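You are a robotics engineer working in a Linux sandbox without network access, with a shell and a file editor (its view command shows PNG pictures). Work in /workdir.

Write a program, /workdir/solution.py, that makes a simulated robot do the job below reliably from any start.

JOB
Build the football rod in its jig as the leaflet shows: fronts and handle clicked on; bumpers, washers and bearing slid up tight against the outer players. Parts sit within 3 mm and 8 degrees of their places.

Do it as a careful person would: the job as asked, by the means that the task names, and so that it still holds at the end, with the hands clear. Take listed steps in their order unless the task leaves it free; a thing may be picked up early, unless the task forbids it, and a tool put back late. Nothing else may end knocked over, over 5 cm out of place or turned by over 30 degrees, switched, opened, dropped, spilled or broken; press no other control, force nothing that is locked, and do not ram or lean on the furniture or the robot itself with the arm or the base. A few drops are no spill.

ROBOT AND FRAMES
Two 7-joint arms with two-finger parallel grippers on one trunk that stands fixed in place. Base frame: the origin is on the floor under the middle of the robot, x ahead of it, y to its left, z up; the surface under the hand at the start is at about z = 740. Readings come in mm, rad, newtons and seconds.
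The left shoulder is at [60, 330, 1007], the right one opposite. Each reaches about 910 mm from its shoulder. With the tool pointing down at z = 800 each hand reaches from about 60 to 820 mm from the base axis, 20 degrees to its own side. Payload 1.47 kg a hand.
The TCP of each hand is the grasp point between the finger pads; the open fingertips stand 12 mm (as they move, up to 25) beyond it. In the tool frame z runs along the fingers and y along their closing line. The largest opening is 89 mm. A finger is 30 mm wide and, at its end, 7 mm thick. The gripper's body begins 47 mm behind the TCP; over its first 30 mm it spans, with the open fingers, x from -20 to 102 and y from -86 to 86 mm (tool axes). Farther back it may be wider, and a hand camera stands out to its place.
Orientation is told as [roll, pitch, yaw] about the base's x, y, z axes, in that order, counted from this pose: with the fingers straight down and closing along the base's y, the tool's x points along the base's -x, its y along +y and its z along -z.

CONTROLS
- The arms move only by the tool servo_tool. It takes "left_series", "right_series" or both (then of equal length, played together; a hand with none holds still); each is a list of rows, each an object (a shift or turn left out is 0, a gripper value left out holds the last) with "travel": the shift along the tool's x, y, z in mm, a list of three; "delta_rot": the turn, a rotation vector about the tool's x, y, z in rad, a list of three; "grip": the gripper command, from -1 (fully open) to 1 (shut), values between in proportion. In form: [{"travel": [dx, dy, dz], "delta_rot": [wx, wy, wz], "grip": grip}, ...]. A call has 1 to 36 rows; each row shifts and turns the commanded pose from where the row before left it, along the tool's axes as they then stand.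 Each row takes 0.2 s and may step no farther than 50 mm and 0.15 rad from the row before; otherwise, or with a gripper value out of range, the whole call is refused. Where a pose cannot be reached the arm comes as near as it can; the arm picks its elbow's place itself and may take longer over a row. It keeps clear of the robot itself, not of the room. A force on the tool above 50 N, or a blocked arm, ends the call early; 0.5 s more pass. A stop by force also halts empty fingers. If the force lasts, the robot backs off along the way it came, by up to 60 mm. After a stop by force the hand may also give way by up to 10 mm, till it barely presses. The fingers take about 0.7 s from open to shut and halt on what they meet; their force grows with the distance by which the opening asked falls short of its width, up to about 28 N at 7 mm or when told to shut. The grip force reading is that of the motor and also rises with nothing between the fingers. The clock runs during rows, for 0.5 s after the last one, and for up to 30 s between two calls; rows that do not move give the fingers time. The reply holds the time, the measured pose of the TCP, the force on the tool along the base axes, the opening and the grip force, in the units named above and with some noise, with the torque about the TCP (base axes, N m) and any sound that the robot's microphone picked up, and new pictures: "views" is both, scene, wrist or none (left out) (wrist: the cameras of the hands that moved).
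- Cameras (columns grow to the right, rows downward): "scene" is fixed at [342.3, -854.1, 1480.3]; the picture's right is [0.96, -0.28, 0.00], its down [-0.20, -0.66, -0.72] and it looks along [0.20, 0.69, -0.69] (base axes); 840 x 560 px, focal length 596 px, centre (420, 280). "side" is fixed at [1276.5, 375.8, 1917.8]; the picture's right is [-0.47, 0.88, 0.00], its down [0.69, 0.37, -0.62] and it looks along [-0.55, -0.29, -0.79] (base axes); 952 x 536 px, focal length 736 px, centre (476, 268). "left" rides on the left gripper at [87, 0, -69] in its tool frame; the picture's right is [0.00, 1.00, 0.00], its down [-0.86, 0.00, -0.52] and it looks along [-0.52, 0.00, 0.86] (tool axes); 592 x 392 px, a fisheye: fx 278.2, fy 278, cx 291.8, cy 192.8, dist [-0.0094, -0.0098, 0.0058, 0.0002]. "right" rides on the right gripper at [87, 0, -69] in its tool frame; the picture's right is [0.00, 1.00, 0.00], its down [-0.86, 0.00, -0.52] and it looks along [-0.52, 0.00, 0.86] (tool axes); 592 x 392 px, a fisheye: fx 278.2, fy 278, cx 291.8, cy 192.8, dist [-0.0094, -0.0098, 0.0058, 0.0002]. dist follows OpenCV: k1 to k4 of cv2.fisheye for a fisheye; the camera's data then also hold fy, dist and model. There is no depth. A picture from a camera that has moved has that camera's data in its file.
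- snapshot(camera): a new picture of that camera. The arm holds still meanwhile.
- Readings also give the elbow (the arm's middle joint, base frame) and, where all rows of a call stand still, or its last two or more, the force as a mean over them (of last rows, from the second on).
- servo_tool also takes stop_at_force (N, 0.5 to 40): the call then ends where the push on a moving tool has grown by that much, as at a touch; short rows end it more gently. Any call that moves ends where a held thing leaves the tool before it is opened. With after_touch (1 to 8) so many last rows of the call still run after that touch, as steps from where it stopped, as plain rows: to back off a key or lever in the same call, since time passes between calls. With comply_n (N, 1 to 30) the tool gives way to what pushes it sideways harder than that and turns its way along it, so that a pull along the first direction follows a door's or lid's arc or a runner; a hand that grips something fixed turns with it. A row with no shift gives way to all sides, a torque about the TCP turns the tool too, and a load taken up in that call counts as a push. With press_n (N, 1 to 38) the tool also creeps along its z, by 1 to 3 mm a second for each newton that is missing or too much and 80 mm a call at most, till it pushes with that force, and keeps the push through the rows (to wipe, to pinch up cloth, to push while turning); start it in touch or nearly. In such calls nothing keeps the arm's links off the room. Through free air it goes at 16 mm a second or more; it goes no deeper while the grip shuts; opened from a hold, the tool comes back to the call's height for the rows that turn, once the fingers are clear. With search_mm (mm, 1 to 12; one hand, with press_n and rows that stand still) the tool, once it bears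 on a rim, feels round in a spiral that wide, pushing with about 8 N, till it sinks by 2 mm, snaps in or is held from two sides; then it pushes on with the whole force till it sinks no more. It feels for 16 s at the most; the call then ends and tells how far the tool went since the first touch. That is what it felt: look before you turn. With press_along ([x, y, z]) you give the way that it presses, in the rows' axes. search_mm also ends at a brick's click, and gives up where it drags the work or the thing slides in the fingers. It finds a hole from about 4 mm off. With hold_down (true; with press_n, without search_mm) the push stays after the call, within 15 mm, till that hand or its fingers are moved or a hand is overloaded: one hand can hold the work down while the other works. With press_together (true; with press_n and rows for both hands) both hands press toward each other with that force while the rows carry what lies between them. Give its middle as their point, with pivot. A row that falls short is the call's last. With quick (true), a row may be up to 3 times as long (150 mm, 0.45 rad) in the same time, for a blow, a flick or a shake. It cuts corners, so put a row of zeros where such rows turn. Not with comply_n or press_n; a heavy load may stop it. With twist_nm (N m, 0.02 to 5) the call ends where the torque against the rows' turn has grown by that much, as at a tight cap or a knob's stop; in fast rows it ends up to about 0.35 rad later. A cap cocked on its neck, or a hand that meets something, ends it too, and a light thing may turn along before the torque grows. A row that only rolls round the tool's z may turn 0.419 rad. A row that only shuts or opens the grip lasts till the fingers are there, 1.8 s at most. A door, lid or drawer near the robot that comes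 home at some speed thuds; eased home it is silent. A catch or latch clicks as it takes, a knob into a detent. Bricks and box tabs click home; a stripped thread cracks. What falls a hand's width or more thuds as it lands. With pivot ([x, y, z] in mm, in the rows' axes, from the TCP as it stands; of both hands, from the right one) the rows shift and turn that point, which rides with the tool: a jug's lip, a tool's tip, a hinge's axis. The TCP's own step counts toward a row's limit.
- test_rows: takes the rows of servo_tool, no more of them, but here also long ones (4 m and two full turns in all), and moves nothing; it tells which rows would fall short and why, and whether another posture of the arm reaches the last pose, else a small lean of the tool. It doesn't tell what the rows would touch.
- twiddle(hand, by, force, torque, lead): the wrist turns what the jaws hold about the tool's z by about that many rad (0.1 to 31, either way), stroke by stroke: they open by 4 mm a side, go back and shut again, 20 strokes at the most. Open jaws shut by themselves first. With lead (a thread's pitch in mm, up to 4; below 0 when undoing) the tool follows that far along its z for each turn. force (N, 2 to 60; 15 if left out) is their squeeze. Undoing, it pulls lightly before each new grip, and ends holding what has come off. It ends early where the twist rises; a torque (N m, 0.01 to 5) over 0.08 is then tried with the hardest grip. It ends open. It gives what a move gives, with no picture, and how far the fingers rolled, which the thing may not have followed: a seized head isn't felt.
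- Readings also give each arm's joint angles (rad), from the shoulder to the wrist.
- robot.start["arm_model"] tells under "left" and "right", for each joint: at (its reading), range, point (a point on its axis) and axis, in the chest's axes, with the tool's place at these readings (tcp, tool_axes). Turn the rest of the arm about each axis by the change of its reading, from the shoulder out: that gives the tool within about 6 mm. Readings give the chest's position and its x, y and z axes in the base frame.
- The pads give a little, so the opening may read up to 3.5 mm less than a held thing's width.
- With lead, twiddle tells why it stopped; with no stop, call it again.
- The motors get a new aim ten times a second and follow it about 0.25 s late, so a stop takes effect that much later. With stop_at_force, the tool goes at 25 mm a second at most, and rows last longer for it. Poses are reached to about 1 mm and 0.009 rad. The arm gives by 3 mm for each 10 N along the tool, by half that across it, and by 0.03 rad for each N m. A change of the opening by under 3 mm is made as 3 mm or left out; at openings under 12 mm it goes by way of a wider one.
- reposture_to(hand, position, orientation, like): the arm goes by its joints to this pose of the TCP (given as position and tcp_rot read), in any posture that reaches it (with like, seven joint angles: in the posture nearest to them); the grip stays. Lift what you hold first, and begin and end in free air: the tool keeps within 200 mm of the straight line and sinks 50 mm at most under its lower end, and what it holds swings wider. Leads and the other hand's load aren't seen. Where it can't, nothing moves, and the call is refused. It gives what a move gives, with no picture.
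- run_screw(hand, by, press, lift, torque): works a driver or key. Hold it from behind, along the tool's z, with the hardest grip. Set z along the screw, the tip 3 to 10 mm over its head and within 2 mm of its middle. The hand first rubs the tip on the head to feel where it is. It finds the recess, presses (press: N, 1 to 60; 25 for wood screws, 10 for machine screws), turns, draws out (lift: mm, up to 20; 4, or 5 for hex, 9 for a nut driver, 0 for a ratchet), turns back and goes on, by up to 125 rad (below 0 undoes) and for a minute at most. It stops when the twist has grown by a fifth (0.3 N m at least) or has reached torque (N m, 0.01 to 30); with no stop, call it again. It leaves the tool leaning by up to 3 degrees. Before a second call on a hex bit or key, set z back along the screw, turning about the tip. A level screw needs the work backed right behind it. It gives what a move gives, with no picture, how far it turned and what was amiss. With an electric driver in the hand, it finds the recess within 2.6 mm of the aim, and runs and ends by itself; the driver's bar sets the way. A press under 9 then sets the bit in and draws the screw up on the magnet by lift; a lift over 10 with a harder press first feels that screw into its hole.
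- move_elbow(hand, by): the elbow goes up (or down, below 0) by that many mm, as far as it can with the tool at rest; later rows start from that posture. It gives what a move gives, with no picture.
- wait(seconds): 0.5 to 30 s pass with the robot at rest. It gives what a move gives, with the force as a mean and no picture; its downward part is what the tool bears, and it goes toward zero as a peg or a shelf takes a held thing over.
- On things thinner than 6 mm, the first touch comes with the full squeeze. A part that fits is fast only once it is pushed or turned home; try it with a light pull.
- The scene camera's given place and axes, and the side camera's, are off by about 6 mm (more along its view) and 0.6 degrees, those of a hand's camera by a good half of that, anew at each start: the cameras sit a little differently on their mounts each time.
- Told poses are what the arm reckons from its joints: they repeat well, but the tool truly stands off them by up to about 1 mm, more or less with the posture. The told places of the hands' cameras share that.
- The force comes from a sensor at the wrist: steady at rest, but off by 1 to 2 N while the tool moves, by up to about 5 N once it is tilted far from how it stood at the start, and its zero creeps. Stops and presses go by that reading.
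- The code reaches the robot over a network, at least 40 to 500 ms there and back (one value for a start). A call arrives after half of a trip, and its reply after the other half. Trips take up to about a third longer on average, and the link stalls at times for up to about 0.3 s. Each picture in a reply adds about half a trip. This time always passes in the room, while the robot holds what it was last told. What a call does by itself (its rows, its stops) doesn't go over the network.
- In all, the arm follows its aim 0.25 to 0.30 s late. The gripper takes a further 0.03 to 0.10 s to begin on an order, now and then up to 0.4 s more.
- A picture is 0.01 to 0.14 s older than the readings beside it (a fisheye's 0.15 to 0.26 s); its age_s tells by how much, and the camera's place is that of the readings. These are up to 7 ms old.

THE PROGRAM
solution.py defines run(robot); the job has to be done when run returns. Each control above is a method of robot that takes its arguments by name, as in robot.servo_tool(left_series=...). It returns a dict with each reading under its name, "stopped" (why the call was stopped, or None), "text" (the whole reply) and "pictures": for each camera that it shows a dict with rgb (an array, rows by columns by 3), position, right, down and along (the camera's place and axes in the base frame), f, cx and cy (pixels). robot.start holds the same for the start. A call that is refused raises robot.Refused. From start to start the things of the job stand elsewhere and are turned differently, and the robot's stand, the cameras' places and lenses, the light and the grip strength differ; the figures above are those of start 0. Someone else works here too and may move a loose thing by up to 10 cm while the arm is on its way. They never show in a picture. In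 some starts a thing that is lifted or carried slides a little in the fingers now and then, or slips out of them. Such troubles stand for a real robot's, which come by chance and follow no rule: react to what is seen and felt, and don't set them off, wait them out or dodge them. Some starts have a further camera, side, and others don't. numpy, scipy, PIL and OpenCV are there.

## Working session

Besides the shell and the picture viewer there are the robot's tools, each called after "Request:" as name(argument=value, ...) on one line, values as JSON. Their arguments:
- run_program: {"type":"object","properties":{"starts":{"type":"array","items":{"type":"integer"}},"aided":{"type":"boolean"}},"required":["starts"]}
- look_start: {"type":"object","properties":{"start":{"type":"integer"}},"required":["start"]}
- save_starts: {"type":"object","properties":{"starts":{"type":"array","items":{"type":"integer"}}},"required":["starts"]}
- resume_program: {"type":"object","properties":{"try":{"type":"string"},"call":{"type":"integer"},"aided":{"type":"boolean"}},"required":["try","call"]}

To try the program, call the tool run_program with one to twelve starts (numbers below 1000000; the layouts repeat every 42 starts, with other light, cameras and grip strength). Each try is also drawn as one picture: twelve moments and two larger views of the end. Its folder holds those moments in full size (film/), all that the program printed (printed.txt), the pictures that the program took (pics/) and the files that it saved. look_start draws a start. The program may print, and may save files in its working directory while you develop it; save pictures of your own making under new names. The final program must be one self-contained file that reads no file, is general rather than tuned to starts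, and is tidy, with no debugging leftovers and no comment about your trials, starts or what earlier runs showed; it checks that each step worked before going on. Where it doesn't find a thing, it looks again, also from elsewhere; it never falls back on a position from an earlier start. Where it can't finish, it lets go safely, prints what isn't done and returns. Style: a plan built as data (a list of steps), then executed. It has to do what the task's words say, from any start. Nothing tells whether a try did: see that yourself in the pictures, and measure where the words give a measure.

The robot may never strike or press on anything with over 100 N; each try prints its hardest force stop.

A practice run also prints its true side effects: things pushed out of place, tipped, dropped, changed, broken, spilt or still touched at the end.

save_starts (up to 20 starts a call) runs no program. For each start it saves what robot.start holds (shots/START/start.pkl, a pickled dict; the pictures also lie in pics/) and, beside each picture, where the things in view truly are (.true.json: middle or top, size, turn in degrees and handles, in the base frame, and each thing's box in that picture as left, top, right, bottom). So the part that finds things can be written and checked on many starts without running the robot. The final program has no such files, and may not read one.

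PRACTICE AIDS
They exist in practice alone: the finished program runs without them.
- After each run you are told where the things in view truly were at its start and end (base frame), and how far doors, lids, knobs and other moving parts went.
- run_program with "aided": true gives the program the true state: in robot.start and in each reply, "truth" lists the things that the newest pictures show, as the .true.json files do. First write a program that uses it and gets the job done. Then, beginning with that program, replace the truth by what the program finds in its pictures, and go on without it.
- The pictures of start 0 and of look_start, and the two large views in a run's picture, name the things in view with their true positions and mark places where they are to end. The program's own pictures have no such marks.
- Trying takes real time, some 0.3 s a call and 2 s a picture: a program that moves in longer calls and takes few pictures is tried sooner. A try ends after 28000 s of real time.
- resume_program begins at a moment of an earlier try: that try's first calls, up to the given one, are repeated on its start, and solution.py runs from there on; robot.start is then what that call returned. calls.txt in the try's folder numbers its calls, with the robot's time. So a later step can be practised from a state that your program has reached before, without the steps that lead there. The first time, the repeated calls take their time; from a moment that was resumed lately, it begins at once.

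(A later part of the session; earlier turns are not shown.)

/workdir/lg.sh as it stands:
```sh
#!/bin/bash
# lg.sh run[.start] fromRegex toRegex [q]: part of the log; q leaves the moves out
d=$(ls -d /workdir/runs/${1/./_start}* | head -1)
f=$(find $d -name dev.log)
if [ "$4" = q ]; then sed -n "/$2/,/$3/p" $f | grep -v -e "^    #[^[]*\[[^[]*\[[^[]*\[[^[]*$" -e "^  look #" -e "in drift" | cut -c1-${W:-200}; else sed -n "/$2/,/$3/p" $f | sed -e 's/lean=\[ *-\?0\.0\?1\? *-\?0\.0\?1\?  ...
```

Request:
run_program(starts=[3,4,5,7], aided=true)

```text
start 3: the program ran to its end; ended at 818 s after 489 calls; force stops 0; side effects: none; picture: runs/016_start3/film.png
truly, at the start (base frame, mm): player back middle [431.0, -164.0, 747.0], turned 20.0 degrees; player back middle [695.0, -304.0, 747.0], turned -70.0 degrees; player back middle [326.0, -215.0, 747.0], turned -15.0 degrees; football rod middle [732.0, 43.0, 772.0], turned 179.0 degrees; rod washer middle [638.0, 186.0, 764.0], turned -175.0 degrees; rod bumper middle [642.0, 136.0, 763.0], turned -175.0 degrees; rod bumper middle [648.0, 71.0, 763.0], turned -175.0 degrees; rod washer middle [653.0, 22.0, 764.0], turned -175.0 degrees; rod bearing middle [658.0, -33.0, 767.0], turned -175.0 degrees; player front middle [368.0, 282.0, 747.0], turned -31.0 degrees; player front middle [628.0, 572.0, 747.0], turned -129.0 degrees; player front middle [623.0, 410.0, 747.0], turned 22.0 degrees; rod handle middle [667.0, -148.0, 764.0], turned -175.0 degrees; fittings rack middle [654.0, -3.0, 749.0], turned -85.0 degrees; rod rest middle [732.0, 43.0, 756.0], turned -91.0 degrees
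truly, at the end (base frame, mm): player back middle [532.0, 85.0, 789.0], turned -90.0 degrees; player back middle [532.0, -100.0, 789.0], turned -90.0 degrees; player back middle [532.0, 270.0, 789.0], turned -90.0 degrees; football rod middle [546.0, -25.0, 796.0], turned 180.0 degrees; rod washer middle [546.0, 314.0, 795.0], turned 180.0 degrees; rod bumper middle [546.0, 299.0, 795.0], turned 180.0 degrees; rod bumper middle [546.0, -130.0, 795.0], turned 179.0 degrees; rod washer middle [546.0, -144.0, 795.0], turned 179.0 degrees; rod bearing middle [545.0, -163.0, 795.0], turned 177.0 degrees; player front middle [532.0, -100.0, 803.0], turned -90.0 degrees; player front middle [532.0, 270.0, 803.0], turned -90.0 degrees; player front middle [532.0, 85.0, 803.0], turned -90.0 degrees; rod handle middle [545.0, -390.0, 795.0], turned 179.0 degrees
#41 lay the left back in its nest: the back slipped out of the fingers
#489 The football rod is built.

start 4: the program ran to its end; ended at 506 s after 297 calls; force stops 0; side effects: none; picture: runs/016_start4/film.png
truly, at the start (base frame, mm): player back middle [380.0, -258.0, 747.0], turned -99.0 degrees; player back middle [367.0, -478.0, 747.0], turned 101.0 degrees; player back middle [576.0, -336.0, 747.0], turned 75.0 degrees; football rod middle [788.0, -100.0, 772.0], turned 178.0 degrees; rod washer middle [693.0, 73.0, 764.0], turned -175.0 degrees; rod bumper middle [697.0, 23.0, 763.0], turned -175.0 degrees; rod bumper middle [703.0, -41.0, 763.0], turned -175.0 degrees; rod washer middle [707.0, -91.0, 764.0], turned -175.0 degrees; rod bearing middle [712.0, -146.0, 767.0], turned -175.0 degrees; player front middle [509.0, 195.0, 747.0], turned -64.0 degrees; player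 front middle [697.0, 215.0, 747.0], turned 152.0 degrees; player front middle [633.0, 340.0, 747.0], turned -108.0 degrees; rod handle middle [721.0, -261.0, 764.0], turned -175.0 degrees; fittings rack middle [708.0, -116.0, 749.0], turned -85.0 degrees
truly, at the end (base frame, mm): player back middle [582.0, -64.0, 789.0], turned -90.0 degrees; player back middle [582.0, 120.0, 789.0], turned -90.0 degrees; player back middle [583.0, -249.0, 789.0], turned -90.0 degrees; football rod middle [596.0, -174.0, 796.0], turned 180.0 degrees; rod washer middle [693.0, 73.0, 764.0], turned -175.0 degrees; rod bumper middle [697.0, 23.0, 763.0], turned -175.0 degrees; rod bumper middle [703.0, -41.0, 763.0], turned -175.0 degrees; rod washer middle [707.0, -91.0, 764.0], turned -175.0 degrees; rod bearing middle [712.0, -146.0, 767.0], turned -175.0 degrees; player front middle [583.0, -250.0, 803.0], turned -90.0 degrees; player front middle [697.0, 215.0, 747.0], turned 152.0 degrees; player front middle [583.0, -65.0, 804.0], turned -90.0 degrees; rod handle middle [721.0, -261.0, 764.0], turned -175.0 degrees; fittings rack middle [708.0, -116.0, 749.0], turned -85.0 degrees; rod rest middle [804.0, -100.0, 756.0], turned -92.0 degrees; football rod leaflet middle [929.0, -105.0, 873.0], turned -90.0 degrees
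#82 lay the rod over the pins: the rod is not in both hands
#94 lay the rod over the pins: the rod is not in both hands
#105 lay the rod over the pins: a hole of the rod is not where it should be
#114 lay the rod over the pins: a hole of the rod is not where it should be
#124 lay the rod over the pins: the rod is not in both hands
#134 lay the rod over the pins: the rod is not in both hands
#145 lay the rod over the pins: a hole of the rod is not where it should be
#287 click the middle front on: the front did not click
#288 click the middle front on: the left hand did not arrive (out of reach)
#289 click the middle front on: the left hand did not arrive (out of reach)
#290 click the middle front on: the left hand did not arrive (out of reach)
#291 click the middle front on: the left hand did not arrive (out of reach)
#292 click the middle front on: the left hand did not arrive (out of reach)
#293 click the middle front on: the left hand did not arrive (out of reach)
#294 click the middle front on: the left hand did not arrive (out of reach)
#295 click the middle front on: the left hand did not arrive (out of reach)
#296 click the middle front on: the left hand did not arrive (out of reach)
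#297 Not done: click the middle front on; click the left front on; slide the left bumper on; slide the right bumper

start 5: the program ran to its end; ended at 849 s after 518 calls; force stops 0; side effects: none; picture: runs/016_start5/film.png
truly, at the start (base frame, mm): player back middle [356.0, -245.0, 747.0], turned -96.0 degrees; player back middle [553.0, -354.0, 747.0], turned -64.0 degrees; player back middle [695.0, -392.0, 747.0], turned 1.0 degrees; football rod middle [747.0, -59.0, 772.0], turned 180.0 degrees; rod washer middle [685.0, 166.0, 764.0], turned 175.0 degrees; rod bumper middle [681.0, 116.0, 763.0], turned 175.0 degrees; rod bumper middle [676.0, 51.0, 763.0], turned 175.0 degrees; rod washer middle [672.0, 1.0, 764.0], turned 175.0 degrees; rod bearing middle [667.0, -54.0, 767.0], turned 175.0 degrees; player front middle [607.0, 457.0, 747.0], turned -66.0 degrees; player front middle [639.0, 290.0, 747.0], turned 116.0 degrees; player front middle [457.0, 415.0, 747.0], turned -12.0 degrees; rod handle middle [657.0, -168.0, 764.0], turned 175.0 degrees; fittings rack middle [668.0, -24.0, 749.0], turned -95.0 degrees
truly, at the end (base frame, mm): player back middle [532.0, 170.0, 789.0], turned -90.0 degrees; player back middle [532.0, -15.0, 789.0], turned -90.0 degrees; player back middle [532.0, -200.0, 789.0], turned -90.0 degrees; football rod middle [546.0, -125.0, 796.0], turned 180.0 degrees; rod washer middle [546.0, 215.0, 795.0], turned 180.0 degrees; rod bumper middle [546.0, 201.0, 795.0], turned 180.0 degrees; rod bumper middle [546.0, -230.0, 795.0], turned -179.0 degrees; rod washer middle [546.0, -244.0, 795.0], turned -178.0 degrees; rod bearing middle [545.0, -263.0, 796.0], turned -178.0 degrees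; player front middle [532.0, -15.0, 803.0], turned -90.0 degrees; player front middle [532.0, 170.0, 803.0], turned -90.0 degrees; player front middle [532.0, -200.0, 803.0], turned -90.0 degrees; rod handle middle [545.0, -490.0, 795.0], turned 180.0 degrees
#250 slide the right bumper on: the bumper slipped out of the fingers
#518 The football rod is built.

start 7: the program ran to its end; ended at 984 s after 592 calls; force stops 0; side effects: none; picture: runs/016_start7/film.png
truly, at the start (base frame, mm): player back middle [508.0, -319.0, 747.0], turned -84.0 degrees; player back middle [429.0, -205.0, 747.0], turned -164.0 degrees; player back middle [676.0, -397.0, 747.0], turned 3.0 degrees; football rod middle [792.0, -42.0, 772.0], turned 179.0 degrees; rod washer middle [686.0, 130.0, 764.0], turned -174.0 degrees; rod bumper middle [691.0, 80.0, 763.0], turned -174.0 degrees; rod bumper middle [699.0, 16.0, 763.0], turned -174.0 degrees; rod washer middle [704.0, -34.0, 764.0], turned -174.0 degrees; rod bearing middle [710.0, -88.0, 767.0], turned -174.0 degrees; player front middle [707.0, 311.0, 747.0], turned 159.0 degrees; player front middle [523.0, 327.0, 747.0], turned 108.0 degrees; player front middle [734.0, 455.0, 747.0], turned -141.0 degrees; rod handle middle [723.0, -203.0, 764.0], turned -174.0 degrees; fittings rack middle [706.0, -59.0, 749.0], turned -84.0 degrees
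truly, at the end (base frame, mm): player back middle [582.0, -15.0, 789.0], turned -90.0 degrees; player back middle [582.0, 170.0, 789.0], turned -90.0 degrees; player back middle [582.0, -200.0, 789.0], turned -90.0 degrees; football rod middle [596.0, -125.0, 796.0], turned 180.0 degrees; rod washer middle [595.0, 214.0, 795.0], turned 180.0 degrees; rod bumper middle [596.0, 199.0, 795.0], turned -180.0 degrees; rod bumper middle [596.0, -230.0, 795.0], turned 180.0 degrees; rod washer middle [596.0, -244.0, 795.0], turned 179.0 degrees; rod bearing middle [596.0, -263.0, 795.0], turned 179.0 degrees; player front middle [582.0, -15.0, 803.0], turned -90.0 degrees; player front middle [582.0, -200.0, 803.0], turned -90.0 degrees; player front middle [582.0, 170.0, 803.0], turned -90.0 degrees; rod handle middle [596.0, -490.0, 795.0], turned -180.0 degrees
#77 lay the right back in its nest: the back slipped out of the fingers
#123 click the right front on: the front could not be carried on (out of reach)
#136 click the right front on: the front is not where it was
#206 click the left front on: the front slipped out of the fingers
#252 slide the left bumper on: the bumper slipped out of the fingers
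#545 click the handle on: the handle slipped out of the fingers
#592 The football rod is built.
```

```bash
cd /workdir; W=185 ./lg.sh 016.4 "STEP 9" "#116 "
```

```text
STEP 9 lay the rod over the pins after call 74 t=167 cpu=23
    #75 173s l n=15  p=[781.2, 70.2, 826.4] yaw=1.53 lean=[-0.02 -0.3 ] w=36.0 g=0.1 F=[0.0, -0.1, 0.0] 
    #76 178s r n=15  p=[772.0, -232.0, 825.8] yaw=-1.60 lean=[-0.01 -0.3 ] w=36.4 g=0.1 F=[0.7, -1.0, -0.1] 
  look #77 left by sight_rod/<genexpr> w=36.0
  fit rod in sight_rod a=0.48/365 d=[0.  2.2 0.1] [ 0.   0.  -1.3] at [793.  -98.7 772.1] truth [788.0, -100.0, 772.0] yaw 178.0 tilt 90 err [5.  1.3 0.1]
  find_hole: [ 0.69 -2.25 -0.21]
  look #78 right by sight_rod/<genexpr> w=36.4
  fit rod in sight_rod a=0.57/336 d=[-0.  -1.5  0.1] [-0.   0.  -0.1] at [791.1 -98.6 771.5] truth [788.0, -100.0, 772.0] yaw 178.0 tilt 90 err [ 3.1  1.4 -0.5]
  find_hole: [ 0.81 -1.   -0.29]
    #79 180s l n=1  p=[784.2, 72.4, 807.3] yaw=1.54 lean=[-0.01 -0.3 ] w=36.0 g=0.1 F=[0.1, -0.2, 0.0] 
    #79 180s r n=1  p=[775.8, -234.4, 808.8] yaw=-1.60 lean=[-0.01 -0.3 ] w=36.4 g=0.0 F=[0.2, -0.8, 0.2] 
    #80 181s l n=1  p=[784.4, 71.1, 808.4] yaw=1.54 lean=[-0.01 -0.3 ] w=36.0 g=0.1 F=[0.0, -0.2, 0.0] 
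    #81 183s l n=4 saf p=[785.8, 71.7, 798.1] yaw=1.54 lean=[-0.01 -0.3 ] w=36.0 g=0.2 F=[0.0, -0.4, -0.2] 
    #81 183s r n=4 saf p=[780.9, -234.2, 790.9] yaw=-1.60 lean=[-0.01 -0.3 ] w=36.4 g=0.0 F=[0.3, -1.0, 0.2] 
    #82 184s l n=1  p=[785.8, 71.6, 802.5] yaw=1.54 lean=[-0.  -0.3] w=0.0 g=22.8 F=[-2.1, 0.9, 5.9] 
    #82 184s r n=1  p=[780.3, -234.9, 791.2] yaw=-1.60 lean=[-0.01 -0.3 ] w=16.0 g=28.0 F=[0.7, -1.8, 0.5] 
lay the rod over the pins: the rod is not in both hands
    #83 185s l n=25 saf p=[786.1, 71.6, 802.6] yaw=1.54 lean=[-0.   -0.31] w=0.0 g=21.8 F=[-0.2, 0.1, 0.6] ['stopped in row 3 (left hand): FORCE']
    #83 185s r n=25 saf p=[781.0, -234.9, 791.0] yaw=-1.60 lean=[-0.01 -0.3 ] w=16.0 g=28.7 F=[0.3, -1.5, 0.3] ['stopped in row 3 (left hand): FORCE']
    #84 186s l n=1  p=[786.0, 71.6, 802.0] yaw=1.54 lean=[-0.   -0.31] w=27.9 g=0.0 F=[0.2, -0.2, 0.1] 
    #84 186s r n=1  p=[781.0, -234.8, 791.0] yaw=-1.60 lean=[-0.01 -0.3 ] w=28.6 g=0.1 F=[0.5, -1.1, 0.1] 
    #85 188s l n=3  p=[773.1, 72.7, 845.1] yaw=1.55 lean=[-0.01 -0.3 ] w=27.9 g=0.0 F=[0.0, 0.3, 0.0] 
    #85 188s r n=3  p=[766.9, -234.4, 833.2] yaw=-1.60 lean=[-0.01 -0.3 ] w=28.6 g=0.0 F=[0.8, -1.1, -0.1] 
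    #86 189s l n=2  p=[766.1, 72.0, 865.7] yaw=1.55 lean=[-0.01 -0.3 ] w=36.0 g=0.0 F=[0.2, -0.2, -0.2] 
    #87 190s r n=2  p=[757.6, -233.2, 865.7] yaw=-1.60 lean=[-0.01 -0.29] w=36.4 g=0.1 F=[0.4, -0.7, 0.3] 
  look #88 left by sight_rod/<genexpr> w=36.0
  fit rod in sight_rod a=0.43/402 d=[-0.   1.6  0. ] [ 0.  -0.   0.3] at [775.7 -99.7 812.8] truth [792.0, -100.0, 772.0] yaw 178.0 tilt 90 err [-16.3   0.3  40.8]
  find_hole: [ 0.59 -8.75  0.35]
  look #89 right by sight_rod/<genexpr> w=36.4
  fit rod in sight_rod a=0.46/363 d=[-0.   0.2 -0. ] [0.  0.  0.5] at [778.5 -99.8 813.7] truth [792.0, -100.0, 772.0] yaw 178.0 tilt 90 err [-13.5   0.2  41.7]
  find_hole: [0.57 8.75 0.13]
    #90 192s l n=1  p=[768.8, 70.9, 849.7] yaw=1.56 lean=[-0.01 -0.3 ] w=36.0 g=0.1 F=[0.1, 0.0, 0.0] 
    #90 192s r n=1  p=[763.4, -233.2, 852.3] yaw=-1.59 lean=[-0.01 -0.3 ] w=36.4 g=0.1 F=[0.4, -0.8, 0.5] 
    #91 193s r n=1  p=[763.6, -233.3, 850.4] yaw=-1.59 lean=[-0.01 -0.3 ] w=36.4 g=0.1 F=[0.3, -0.8, 0.1] 
    #92 194s r n=1  p=[763.0, -234.4, 851.0] yaw=-1.59 lean=[-0.01 -0.3 ] w=36.4 g=0.0 F=[0.1, -0.9, 0.2] 
    #93 195s l n=3 saf p=[775.5, 71.1, 826.0] yaw=1.56 lean=[-0.01 -0.29] w=36.0 g=0.0 F=[0.1, 0.0, -0.1] 
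    #93 195s r n=3 saf p=[770.9, -234.7, 828.3] yaw=-1.59 lean=[-0.01 -0.3 ] w=36.4 g=0.0 F=[0.1, -1.0, 0.3] 
    #94 197s l n=1  p=[775.6, 71.5, 827.1] yaw=1.56 lean=[-0.01 -0.29] w=0.0 g=22.6 F=[-0.1, -0.1, -0.1] 
    #94 197s r n=1  p=[770.9, -234.5, 828.3] yaw=-1.59 lean=[-0.01 -0.3 ] w=0.0 g=20.7 F=[0.3, -1.1, 0.4] 
lay the rod over the pins: the rod is not in both hands
    #95 199s l n=25 saf p=[775.2, 70.8, 796.7] yaw=1.56 lean=[-0.01 -0.29] w=0.0 g=22.8 F=[0.1, 0.0, -0.1] ['stopped in row 8 (right hand): FORCE']
    #95 199s r n=25 saf p=[771.6, -235.0, 799.4] yaw=-1.59 lean=[-0.01 -0.3 ] w=0.0 g=20.9 F=[-0.1, -0.9, 1.2] ['stopped in row 8 (right hand): FORCE']
    #96 201s l n=1  p=[775.2, 70.5, 798.0] yaw=1.56 lean=[-0.01 -0.3 ] w=11.9 g=0.0 F=[-1.2, -0.1, 2.4] 
    #96 201s r n=1  p=[770.3, -234.3, 800.2] yaw=-1.59 lean=[-0.01 -0.3 ] w=11.9 g=0.2 F=[0.4, -0.8, 1.6] 
    #97 202s l n=3  p=[763.0, 71.0, 840.0] yaw=1.56 lean=[-0.01 -0.29] w=11.9 g=0.1 F=[0.2, -0.1, -0.3] 
    #97 202s r n=3  p=[756.9, -234.6, 841.8] yaw=-1.59 lean=[-0.01 -0.3 ] w=11.9 g=0.0 F=[0.5, -1.0, 0.1] 
    #98 203s l n=2  p=[749.1, 71.3, 879.3] yaw=1.56 lean=[-0.01 -0.3 ] w=36.0 g=0.0 F=[-0.1, 0.0, 0.1] 
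    #99 204s r n=2  p=[743.9, -234.4, 879.9] yaw=-1.59 lean=[-0.01 -0.3 ] w=36.0 g=0.1 F=[0.5, -1.0, 0.2] 
  look #100 left by sight_rod/<genexpr> w=36.0
  fit rod in sight_rod a=0.41/406 d=[-0.   0.5 -0. ] [ 0. -0.  2.] at [758.8 -99.7 825.6] truth [794.0, -100.0, 772.0] yaw 178.0 tilt 90 err [-35.2   0.3  53.6]
  find_hole: [ 0.05 -4.25 -1.34]
    #101 208s l n=14  p=[328.8, 478.9, 999.4] yaw=1.58 w=36.0 g=0.1 F=[0.1, 0.2, -0.2] 
    #102 212s r n=14  p=[686.8, -104.7, 975.8] yaw=-0.00 w=59.8 g=0.0 F=[0.0, -0.1, 0.4] 
  look #103 right by look_at/find_rack_and_rod w=59.8
  scan in find_rack_and_rod [(0.76, 709.0, -115.0), (0.73, 706.0, -115.0), (0.63, 709.0, -109.0), (0.61, 706.0, -109.0), (0.49, 696.0, -3.0)] 5.4s
  scan in find_rack_and_rod [(0.78, 794.0, -100.0), (0.78, 794.0, -106.0), (0.72, 792.0, -178.0), (0.68, 795.0, -32.0), (0.67, 786.0, -209.0)] 2.5s
    #104 225s r n=14  p=[740.6, -444.3, 903.7] yaw=-1.56 lean=[-0.04 -0.3 ] w=59.8 g=0.2 F=[0.4, -1.1, 0.5] 
  look #105 right by look_at/find_sleeve w=59.8
  scan in find_sleeve [(0.78, 782.0, -438.0), (0.74, 784.0, -441.0), (0.47, 794.0, -329.0), (0.14, 781.0, -513.0)] 0.0s
lay the rod over the pins: a hole of the rod is not where it should be
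    #106 229s l n=15  p=[780.8, 71.5, 823.7] yaw=1.54 lean=[-0.01 -0.3 ] w=36.0 g=0.0 F=[0.1, -0.3, -0.4] 
    #107 232s r n=6  p=[771.8, -233.5, 824.8] yaw=-1.61 lean=[-0.01 -0.3 ] w=36.0 g=0.0 F=[0.4, -0.9, 0.3] 
  look #108 left by sight_rod/<genexpr> w=36.0
  fit rod in sight_rod a=0.72/385 d=[-0.  -1.1 -0. ] [ 0.  -0.  -0.1] at [793.1 -99.2 772.4] truth [794.0, -100.0, 772.0] yaw 178.0 tilt 90 err [-0.9  0.8  0.4]
  find_hole: [ 0.83 -2.75  0.17]
  look #109 right by sight_rod/<genexpr> w=36.0
  fit rod in sight_rod a=0.33/342 d=[0.  2.6 0. ] [ 0.   0.  -0.2] at [794.3 -99.3 772.7] truth [794.0, -100.0, 772.0] yaw 178.0 tilt 90 err [0.3 0.7 0.7]
  find_hole: [ 0.86 -0.25 -0.01]
    #110 237s l n=15  p=[329.2, 478.9, 1000.1] yaw=1.57 w=36.0 g=0.0 F=[0.0, 0.0, 0.0] 
    #111 240s r n=15  p=[688.3, -105.1, 976.1] yaw=0.00 w=59.8 g=0.0 F=[-0.2, -0.7, -0.8] 
  look #112 right by look_at/find_rack_and_rod w=59.8
  scan in find_rack_and_rod [(0.77, 709.0, -115.0), (0.75, 706.0, -115.0), (0.63, 709.0, -109.0), (0.6, 706.0, -109.0), (0.5, 696.0, -3.0)] 5.3s
  scan in find_rack_and_rod [(0.8, 794.0, -98.0), (0.79, 794.0, -106.0), (0.73, 791.0, -179.0), (0.69, 786.0, -197.0), (0.69, 795.0, -32.0)] 2.4s
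    #113 252s r n=14  p=[740.5, -444.4, 904.4] yaw=-1.57 lean=[-0.04 -0.3 ] w=59.8 g=0.1 F=[0.9, -0.9, 0.6] 
  look #114 right by look_at/find_sleeve w=59.8
  scan in find_sleeve [(0.79, 782.0, -438.0), (0.75, 782.0, -440.0), (0.48, 792.0, -327.0), (0.14, 780.0, -512.0)] 0.0s
lay the rod over the pins: a hole of the rod is not where it should be
    #115 257s l n=15  p=[780.0, 71.5, 825.0] yaw=1.54 lean=[-0.01 -0.3 ] w=36.0 g=0.1 F=[-0.1, -0.2, 0.0] 
    #116 259s r n=6  p=[770.6, -232.4, 824.1] yaw=-1.60 lean=[-0.01 -0.3 ] w=36.0 g=0.0 F=[0.1, -1.3, 0.1] 
```

```bash
cd /workdir && ls && wc -l src/*.py && cat src/10_geometry.py src/15_things.py
```

```text
ba.py
devlog.py
dv.py
dv2.py
e1.py
e2.py
ed.py
lg.sh
lib0.py
m1.py
m10.py
m11.py
m12.py
m13.py
m14.py
m15.py
m16.py
m17.py
m18.py
m19.py
m2.py
m20.py
m21.py
m22.py
m23.py
m24.py
m25.py
m3.py
m4.py
m5.py
m6.py
m7.py
m8.py
m9.py
mk.sh
mkdev.py
mont.py
pics
runs
rv.py
sb.py
shots
solution.py
src
start0
t1.py
t2.py
t3.py
t4.py
t5.py
t6.py
t7.py
tc.py
tmp
  171 src/10_geometry.py
  116 src/15_things.py
  270 src/20_vision.py
  197 src/30_hands.py
  362 src/40_bench.py
  280 src/50_grasps.py
  325 src/60_steps.py
   74 src/70_plan.py
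 1795 total
"""Builds the three-man football rod in its jig."""
import time
from collections import namedtuple
from contextlib import suppress
from functools import lru_cache
from itertools import product

import cv2
import numpy as np
from scipy.sparse import csr_matrix
from scipy.sparse.csgraph import dijkstra
from scipy.spatial import ConvexHull
from scipy.spatial.transform import Rotation

# ---------------------------------------------------------------- poses

X, Y, Z = np.eye(3)
TOOL_DOWN = np.diag([-1.0, 1.0, -1.0, 1.0])


def unit(v):
    return v / np.maximum(np.linalg.norm(v, axis=-1, keepdims=True), 1e-9)


def wrap(angle):
    return (angle + np.pi) % (2 * np.pi) - np.pi


def pose(shift=(0, 0, 0), turn=(0, 0, 0)):
    """A 4 x 4 pose from a shift and a rotation vector."""
    T = np.eye(4)
    T[:3, :3] = cv2.Rodrigues(np.array(turn, float))[0]
    T[:3, 3] = shift
    return T


def flat_pose(x, y, z, yaw):
    return pose((x, y, z), (0, 0, yaw))


def inverse(T):
    U = np.eye(4)
    U[:3, :3] = T[:3, :3].T
    U[:3, 3] = -T[:3, :3].T @ T[:3, 3]
    return U


def apply(T, points):
    return np.asarray(points, float) @ T[:3, :3].T + T[:3, 3]


def shifted(T, by):
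    """The pose moved by a vector of the base frame."""
    return pose(by) @ T


def turn_of(T):
    return Rotation.from_matrix(T[:3, :3]).as_rotvec()


def yaw_of(T):
    return np.arctan2(T[1, 0], T[0, 0])


def distance(A, B):
    return np.linalg.norm(A[:3, 3] - B[:3, 3])


def angle_between(A, B):
    return np.linalg.norm(turn_of(inverse(A) @ B))


def backed(T, by):
    """The tool pose drawn back along its fingers."""
    return T @ pose((0, 0, -by))


def heading(angle):
    return np.array([np.cos(angle), np.sin(angle), 0.0])


# ---------------------------------------------------------------- shapes

class Solid:
    """A convex piece of a thing. One without a colour only hides others."""

    def __init__(self, points, colour=None):
        hull = ConvexHull(points)
        self.colour = colour
        self.points = hull.points[hull.vertices]
        self.planes = np.unique(hull.equations.round(6), axis=0)
        ends, normals = [], []
        for face, others in enumerate(hull.neighbors):
            for corner, other in enumerate(others):
                pair = hull.equations[[face, other], :3]
                if other > face and pair[0] @ pair[1] < 0.99999:
                    ends.append(hull.points[np.delete(hull.simplices[face], corner)])
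                    normals.append(pair)
        self.ends, self.normals = np.array(ends), np.array(normals)

    def outline(self, eye, spacing):
        """Points on the outline as seen from eye, with tangents and outward normals."""
        facing = np.einsum("eki,ei->ek", self.normals, eye - self.ends[:, 0]) > 0
        rim = facing[:, 0] != facing[:, 1]
        a, b = self.ends[rim, 0], self.ends[rim, 1]
        sight = unit((a + b) / 2 - eye)
        length = np.linalg.norm(np.cross(b - a, sight), axis=1)
        total = np.cumsum(length)
        at = np.arange(spacing / 2, length.sum(), spacing)
        edge = np.searchsorted(total, at)
        points = b[edge] + (a - b)[edge] * ((total[edge] - at) / length[edge])[:, None]
        tangents = unit(b - a)[edge]
        normals = unit(np.cross(tangents, points - eye))
        normals *= np.sign(np.sum(normals * self.normals[rim].sum(1)[edge], 1))[:, None]
        return points, tangents, normals

    def entry(self, eye, points):
        """Where the rays from eye through the points enter (1 is at the point; inf is a miss)."""
        rate = (points - eye) @ self.planes[:, :3].T
        rate[np.abs(rate) < 1e-9] = 1e-9
        t = -(self.planes[:, :3] @ eye + self.planes[:, 3]) / rate
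        enter = np.where(rate < 0, t, 0).max(1)
        leave = np.where(rate > 0, t, np.inf).min(1)
        return np.where(enter < leave, enter, np.inf)


def corners(xs, ys, zs):
    return np.array([(x, y, z) for x in xs for y in ys for z in zs], float)


def block(xs, ys, zs, colour=None):
    return Solid(corners(xs, ys, zs), colour)


def pillow(xs, half_width, zs, radius, colour):
    """A block with rounded edges and corners."""
    angles = np.linspace(0, np.pi / 2, 4)
    cuts = [radius * (1 - np.array([np.cos(a) * np.cos(b), np.sin(a) * np.cos(b), np.sin(b)])) for a in angles for b in angles]
    return Solid(np.vstack([corners((xs[0] + x, xs[1] - x), (y - half_width, half_width - y), (zs[0] + z, zs[1] - z))
                            for x, y, z in cuts]), colour)


def lathe(profile, colour=None, sides=32):
    """A round piece about the y axis; the profile is (y, radius)."""
    a = np.arange(sides) * 2 * np.pi / sides
    return Solid(np.vstack([np.c_[r * np.cos(a), np.full(sides, y), r * np.sin(a)] for y, r in profile]), colour)


def box(xs, ys, zs):
    """A box as a matrix of half edges and middle, so that a pose can be multiplied onto it."""
    spans = np.array([xs, ys, zs], float)
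    B = np.diag([*np.abs(np.diff(spans)[:, 0]) / 2, 1.0])
    B[:3, 3] = spans.mean(1)
    return B


def box_corners(boxes):
    return np.vstack([apply(B, corners((-1, 1), (-1, 1), (-1, 1))) for B in boxes])


def clearance(boxes, others, far=40.0):
    """The smallest gap between two sets of boxes (below 0 where they overlap), up to far."""
    apart = boxes[:, None, :3, 3] - others[None, :, :3, 3]
    spans = np.abs(boxes[:, None, :3, :3]).sum(-1) + np.abs(others[None, :, :3, :3]).sum(-1)
    i, j = np.nonzero(np.all(np.abs(apart) < spans + far, axis=-1))
    if not len(i):
        return far
    a, b = boxes[i, :3, :3].swapaxes(1, 2), others[j, :3, :3].swapaxes(1, 2)
    axes = unit(np.concatenate([a, b, np.cross(a[:, :, None], b[:, None]).reshape(-1, 9, 3)], axis=1))
    gaps = np.abs(axes @ apart[i, j, :, None])[..., 0] - np.abs(axes @ np.concatenate([a, b], 1).swapaxes(1, 2)).sum(-1)
    return min(far, np.where(np.abs(axes).sum(-1) > 0.5, gaps, -np.inf).max(1).min())


# ---------------------------------------------------------------- the things of the job (mm)
# The jig's frame lies on the table under the middle nest: x toward the heads, y to the rod's short end.
# A player's frame lies under its middle, x toward the head. Round things have their axis along y.

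TABLE = 740.0
PLATE = 12.0
BED = 42.0
RIM = 50.7
NESTS = (185.0, 0.0, -185.0)
HALF = 14.0
TORSO = 17.0
GROOVE = 13.6
ROD_RADIUS = 8.0
ROD_END = 370.0
ROD_SHIFT = -110.5
ROD_ON_REST = 32.0
SLEEVE = 60.0
RACK_FLOOR = 8.0


class Kind:
    """What a thing looks like (solids) and what room it takes (boxes)."""

    def __init__(self, name, solids, boxes, radius=None, half_length=None):
        self.name, self.solids, self.boxes = name, solids, np.array(boxes)
        self.radius, self.half_length = radius, half_length


def jig_kind():
    solids = [block((-78, 78), (-224, 224), (0, PLATE))]
    boxes = [box((-78, 78), (-224, 224), (0, PLATE))]
    for y in NESTS:
        for end, start in ((1, 38.3), (-1, 42.3)):
            walls = [((end * start, end * 68.7), (y + side * 11.8, y + side * 19.8), (BED, RIM)) for side in (-1, 1)]
            walls.append(((end * 60.6, end * 68.7), (y - 13, y + 13), (BED, RIM)))
            post = ((end * start, end * 68.7), (y - 19.8, y + 19.8), (0, BED))
            solids += [block(*wall, "blue") for wall in walls] + [block(*post)]
            boxes += [box(*piece) for piece in walls + [post]]
        solids.append(block((-43, 39), (y - 14, y + 14), (0, BED)))
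        boxes.append(box((-43, 39), (y - 14, y + 14), (0, BED)))
    return Kind("jig", solids, boxes)


def player_kind(name):
    """A back lies with its parting face up, a front with it down."""
    def height(h):
        return h if name == "front" else HALF - h

    pieces = [((-60, -45.9), 11.0, HALF, 2.5, "black"), ((-47.5, -26), 9.1, 8.6, 2.2, "orange"),
              ((-29.5, -8), 13.0, 13.0, 3.1, "white"), ((-9.6, 32.9), TORSO, HALF, 3.5, "orange")]
    solids = [pillow(xs, half, sorted((height(0), height(h))), r, colour) for xs, half, h, r, colour in pieces]
    boxes = [box(xs, (-half, half), (height(0), height(h))) for xs, half, h, _, _ in pieces]
    solids.append(Solid(np.array([(47.9 + 12 * np.cos(a) * np.cos(b), 11.8 * np.sin(a) * np.cos(b), height(1.2 + 12.8 * np.sin(b)))
                                  for a in np.arange(32) * np.pi / 16 for b in np.linspace(0, np.pi / 2, 7)]), "tan"))
    solids.append(block((32.8, 39), (-5.9, 5.9), (height(0), height(3)), None if name == "front" else "tan"))
    solids.append(block((GROOVE - 8, GROOVE + 8), (-17.6, 17.6), (height(-0.2), height(6))))
    boxes.append(box((33, 60), (-11.8, 11.8), (0, HALF)))
    if name == "front":
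        solids += [block((-5.2, 29.2), (side * 4.95, side * 9.05), (HALF - 1, HALF + 0.1), "white") for side in (-1, 1)]
    return Kind(name, solids, boxes)


def round_kind(name, profiles, colour, bore, bore_colour, open_ends=(-1, 1)):
    half = max(y for profile in profiles for y, _ in profile)
    radius = round(max(r for profile in profiles for _, r in profile))
    solids = [lathe(profile, colour) for profile in profiles]
    solids += [lathe([(end * half, bore), (end * (half + 0.1), bore)], bore_colour) for end in open_ends]
    return Kind(name, solids, round_boxes(radius, -half, half), radius, half)


def round_boxes(radius, start, end):
    wide, narrow = (-radius, radius), (-0.42 * radius, 0.42 * radius)
    return [pose(turn=(0, angle, 0)) @ box(wide, (start, end), narrow) for angle in np.arange(4) * np.pi / 4]


def spool(half, flange, radius, waist, chamfer):
    return [[(end * (half - flange), radius), (end * (half - chamfer), radius), (end * half, radius - chamfer)]
            for end in (-1, 1)] + [[(1 - half, waist), (half - 1, waist)]]


JIG = jig_kind()
BACK, FRONT = player_kind("back"), player_kind("front")
BUMPER = round_kind("bumper", spool(12.5, 8, 14.9, 13.7, 1.4), "black", 8.7, None)
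WASHER = round_kind("washer", [[(-2, 15.75), (2, 15.75)]], "metal", 9.1, "hole")
BEARING = round_kind("bearing", spool(16.5, 4.6, 18.7, 17.1, 0.5), "metal", 8.1, "hole")
HANDLE = round_kind("handle", [[(55, 14), (53, 16), (50, 16.2), (43, 15.3)],
                               [(46, 14.4), (20, 15.9), (-10, 15.9), (-38, 15.7), (-46, 15.1), (-52, 12.3), (-55, 4)]],
                    "brown", 7.9, "black", (1,))
ROD = Kind("rod", [lathe([(SLEEVE - ROD_END, 7.8), (ROD_END - 2.5, 7.8), (ROD_END, 6.2)], "metal"),
                   lathe([(2.5 - ROD_END, 8), (SLEEVE - ROD_END, 8)], "black"),
                   lathe([(-ROD_END, 6.2), (2.5 - ROD_END, 7.8)], "metal")],
           round_boxes(ROD_RADIUS, -ROD_END, ROD_END), ROD_RADIUS, ROD_END)
REST = Kind("rest", [block((-20, 20), (-250, 250), (0, 8), "wood")],
            [box((-20, 20), (-250, 250), (0, 8)), *(box((-20, 20), (y - 12, y + 12), (0, 33)) for y in (-230, 230))])
RACK = Kind("rack", [block((-20, 20), (-210, 210), (0, RACK_FLOOR), "wood")],
            [box((-20, 20), (-210, 210), (0, RACK_FLOOR)), *(box((-18, 18), (y - 7.5, y + 7.5), (0, 18)) for y in (190, 25)),
             *(box((-17, 17), (y - half, y + half), (0, 13.5)) for y, half in ((140, 12), (75, 12), (-30, 16), (-145, 52)))])
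LEAFLET = Kind("leaflet", [], [pose((36, 0, 0), (0, 0.66, 0)) @ box((0, 40), (-240, 240), (z, z + 34)) for z in range(0, 340, 34)])
TABLE_BOX = box((0, 1200), (-900, 900), (TABLE - 100, TABLE))
RACK_SEATS = [(kind, pose((0, y, RACK_FLOOR + kind.radius)))
              for kind, y in ((WASHER, 190), (BUMPER, 140), (BUMPER, 75), (WASHER, 25), (BEARING, -30), (HANDLE, -145))]
ROD_IN_JIG = pose((GROOVE, ROD_SHIFT, BED + HALF))
HOLES = [y - ROD_SHIFT for y in NESTS]


def composite(parts):
    """The solids of several (kind, pose) as those of one thing."""
    return [Solid(apply(T, solid.points), solid.colour) for kind, T in parts for solid in kind.solids]


FULL_RACK = composite([(RACK, np.eye(4)), *RACK_SEATS])
ROD_WITH_REST = composite([(REST, pose((0, 0, -ROD_ON_REST))), (ROD, np.eye(4))])
SLEEVE_END = [lathe([(2.5 - SLEEVE / 2, 8), (SLEEVE / 2, 8)], "black"), lathe([(SLEEVE / 2, 7.8), (SLEEVE, 7.8)], "metal"),
              lathe([(SLEEVE, 7.8), (ROD_END, 7.8)])]
```

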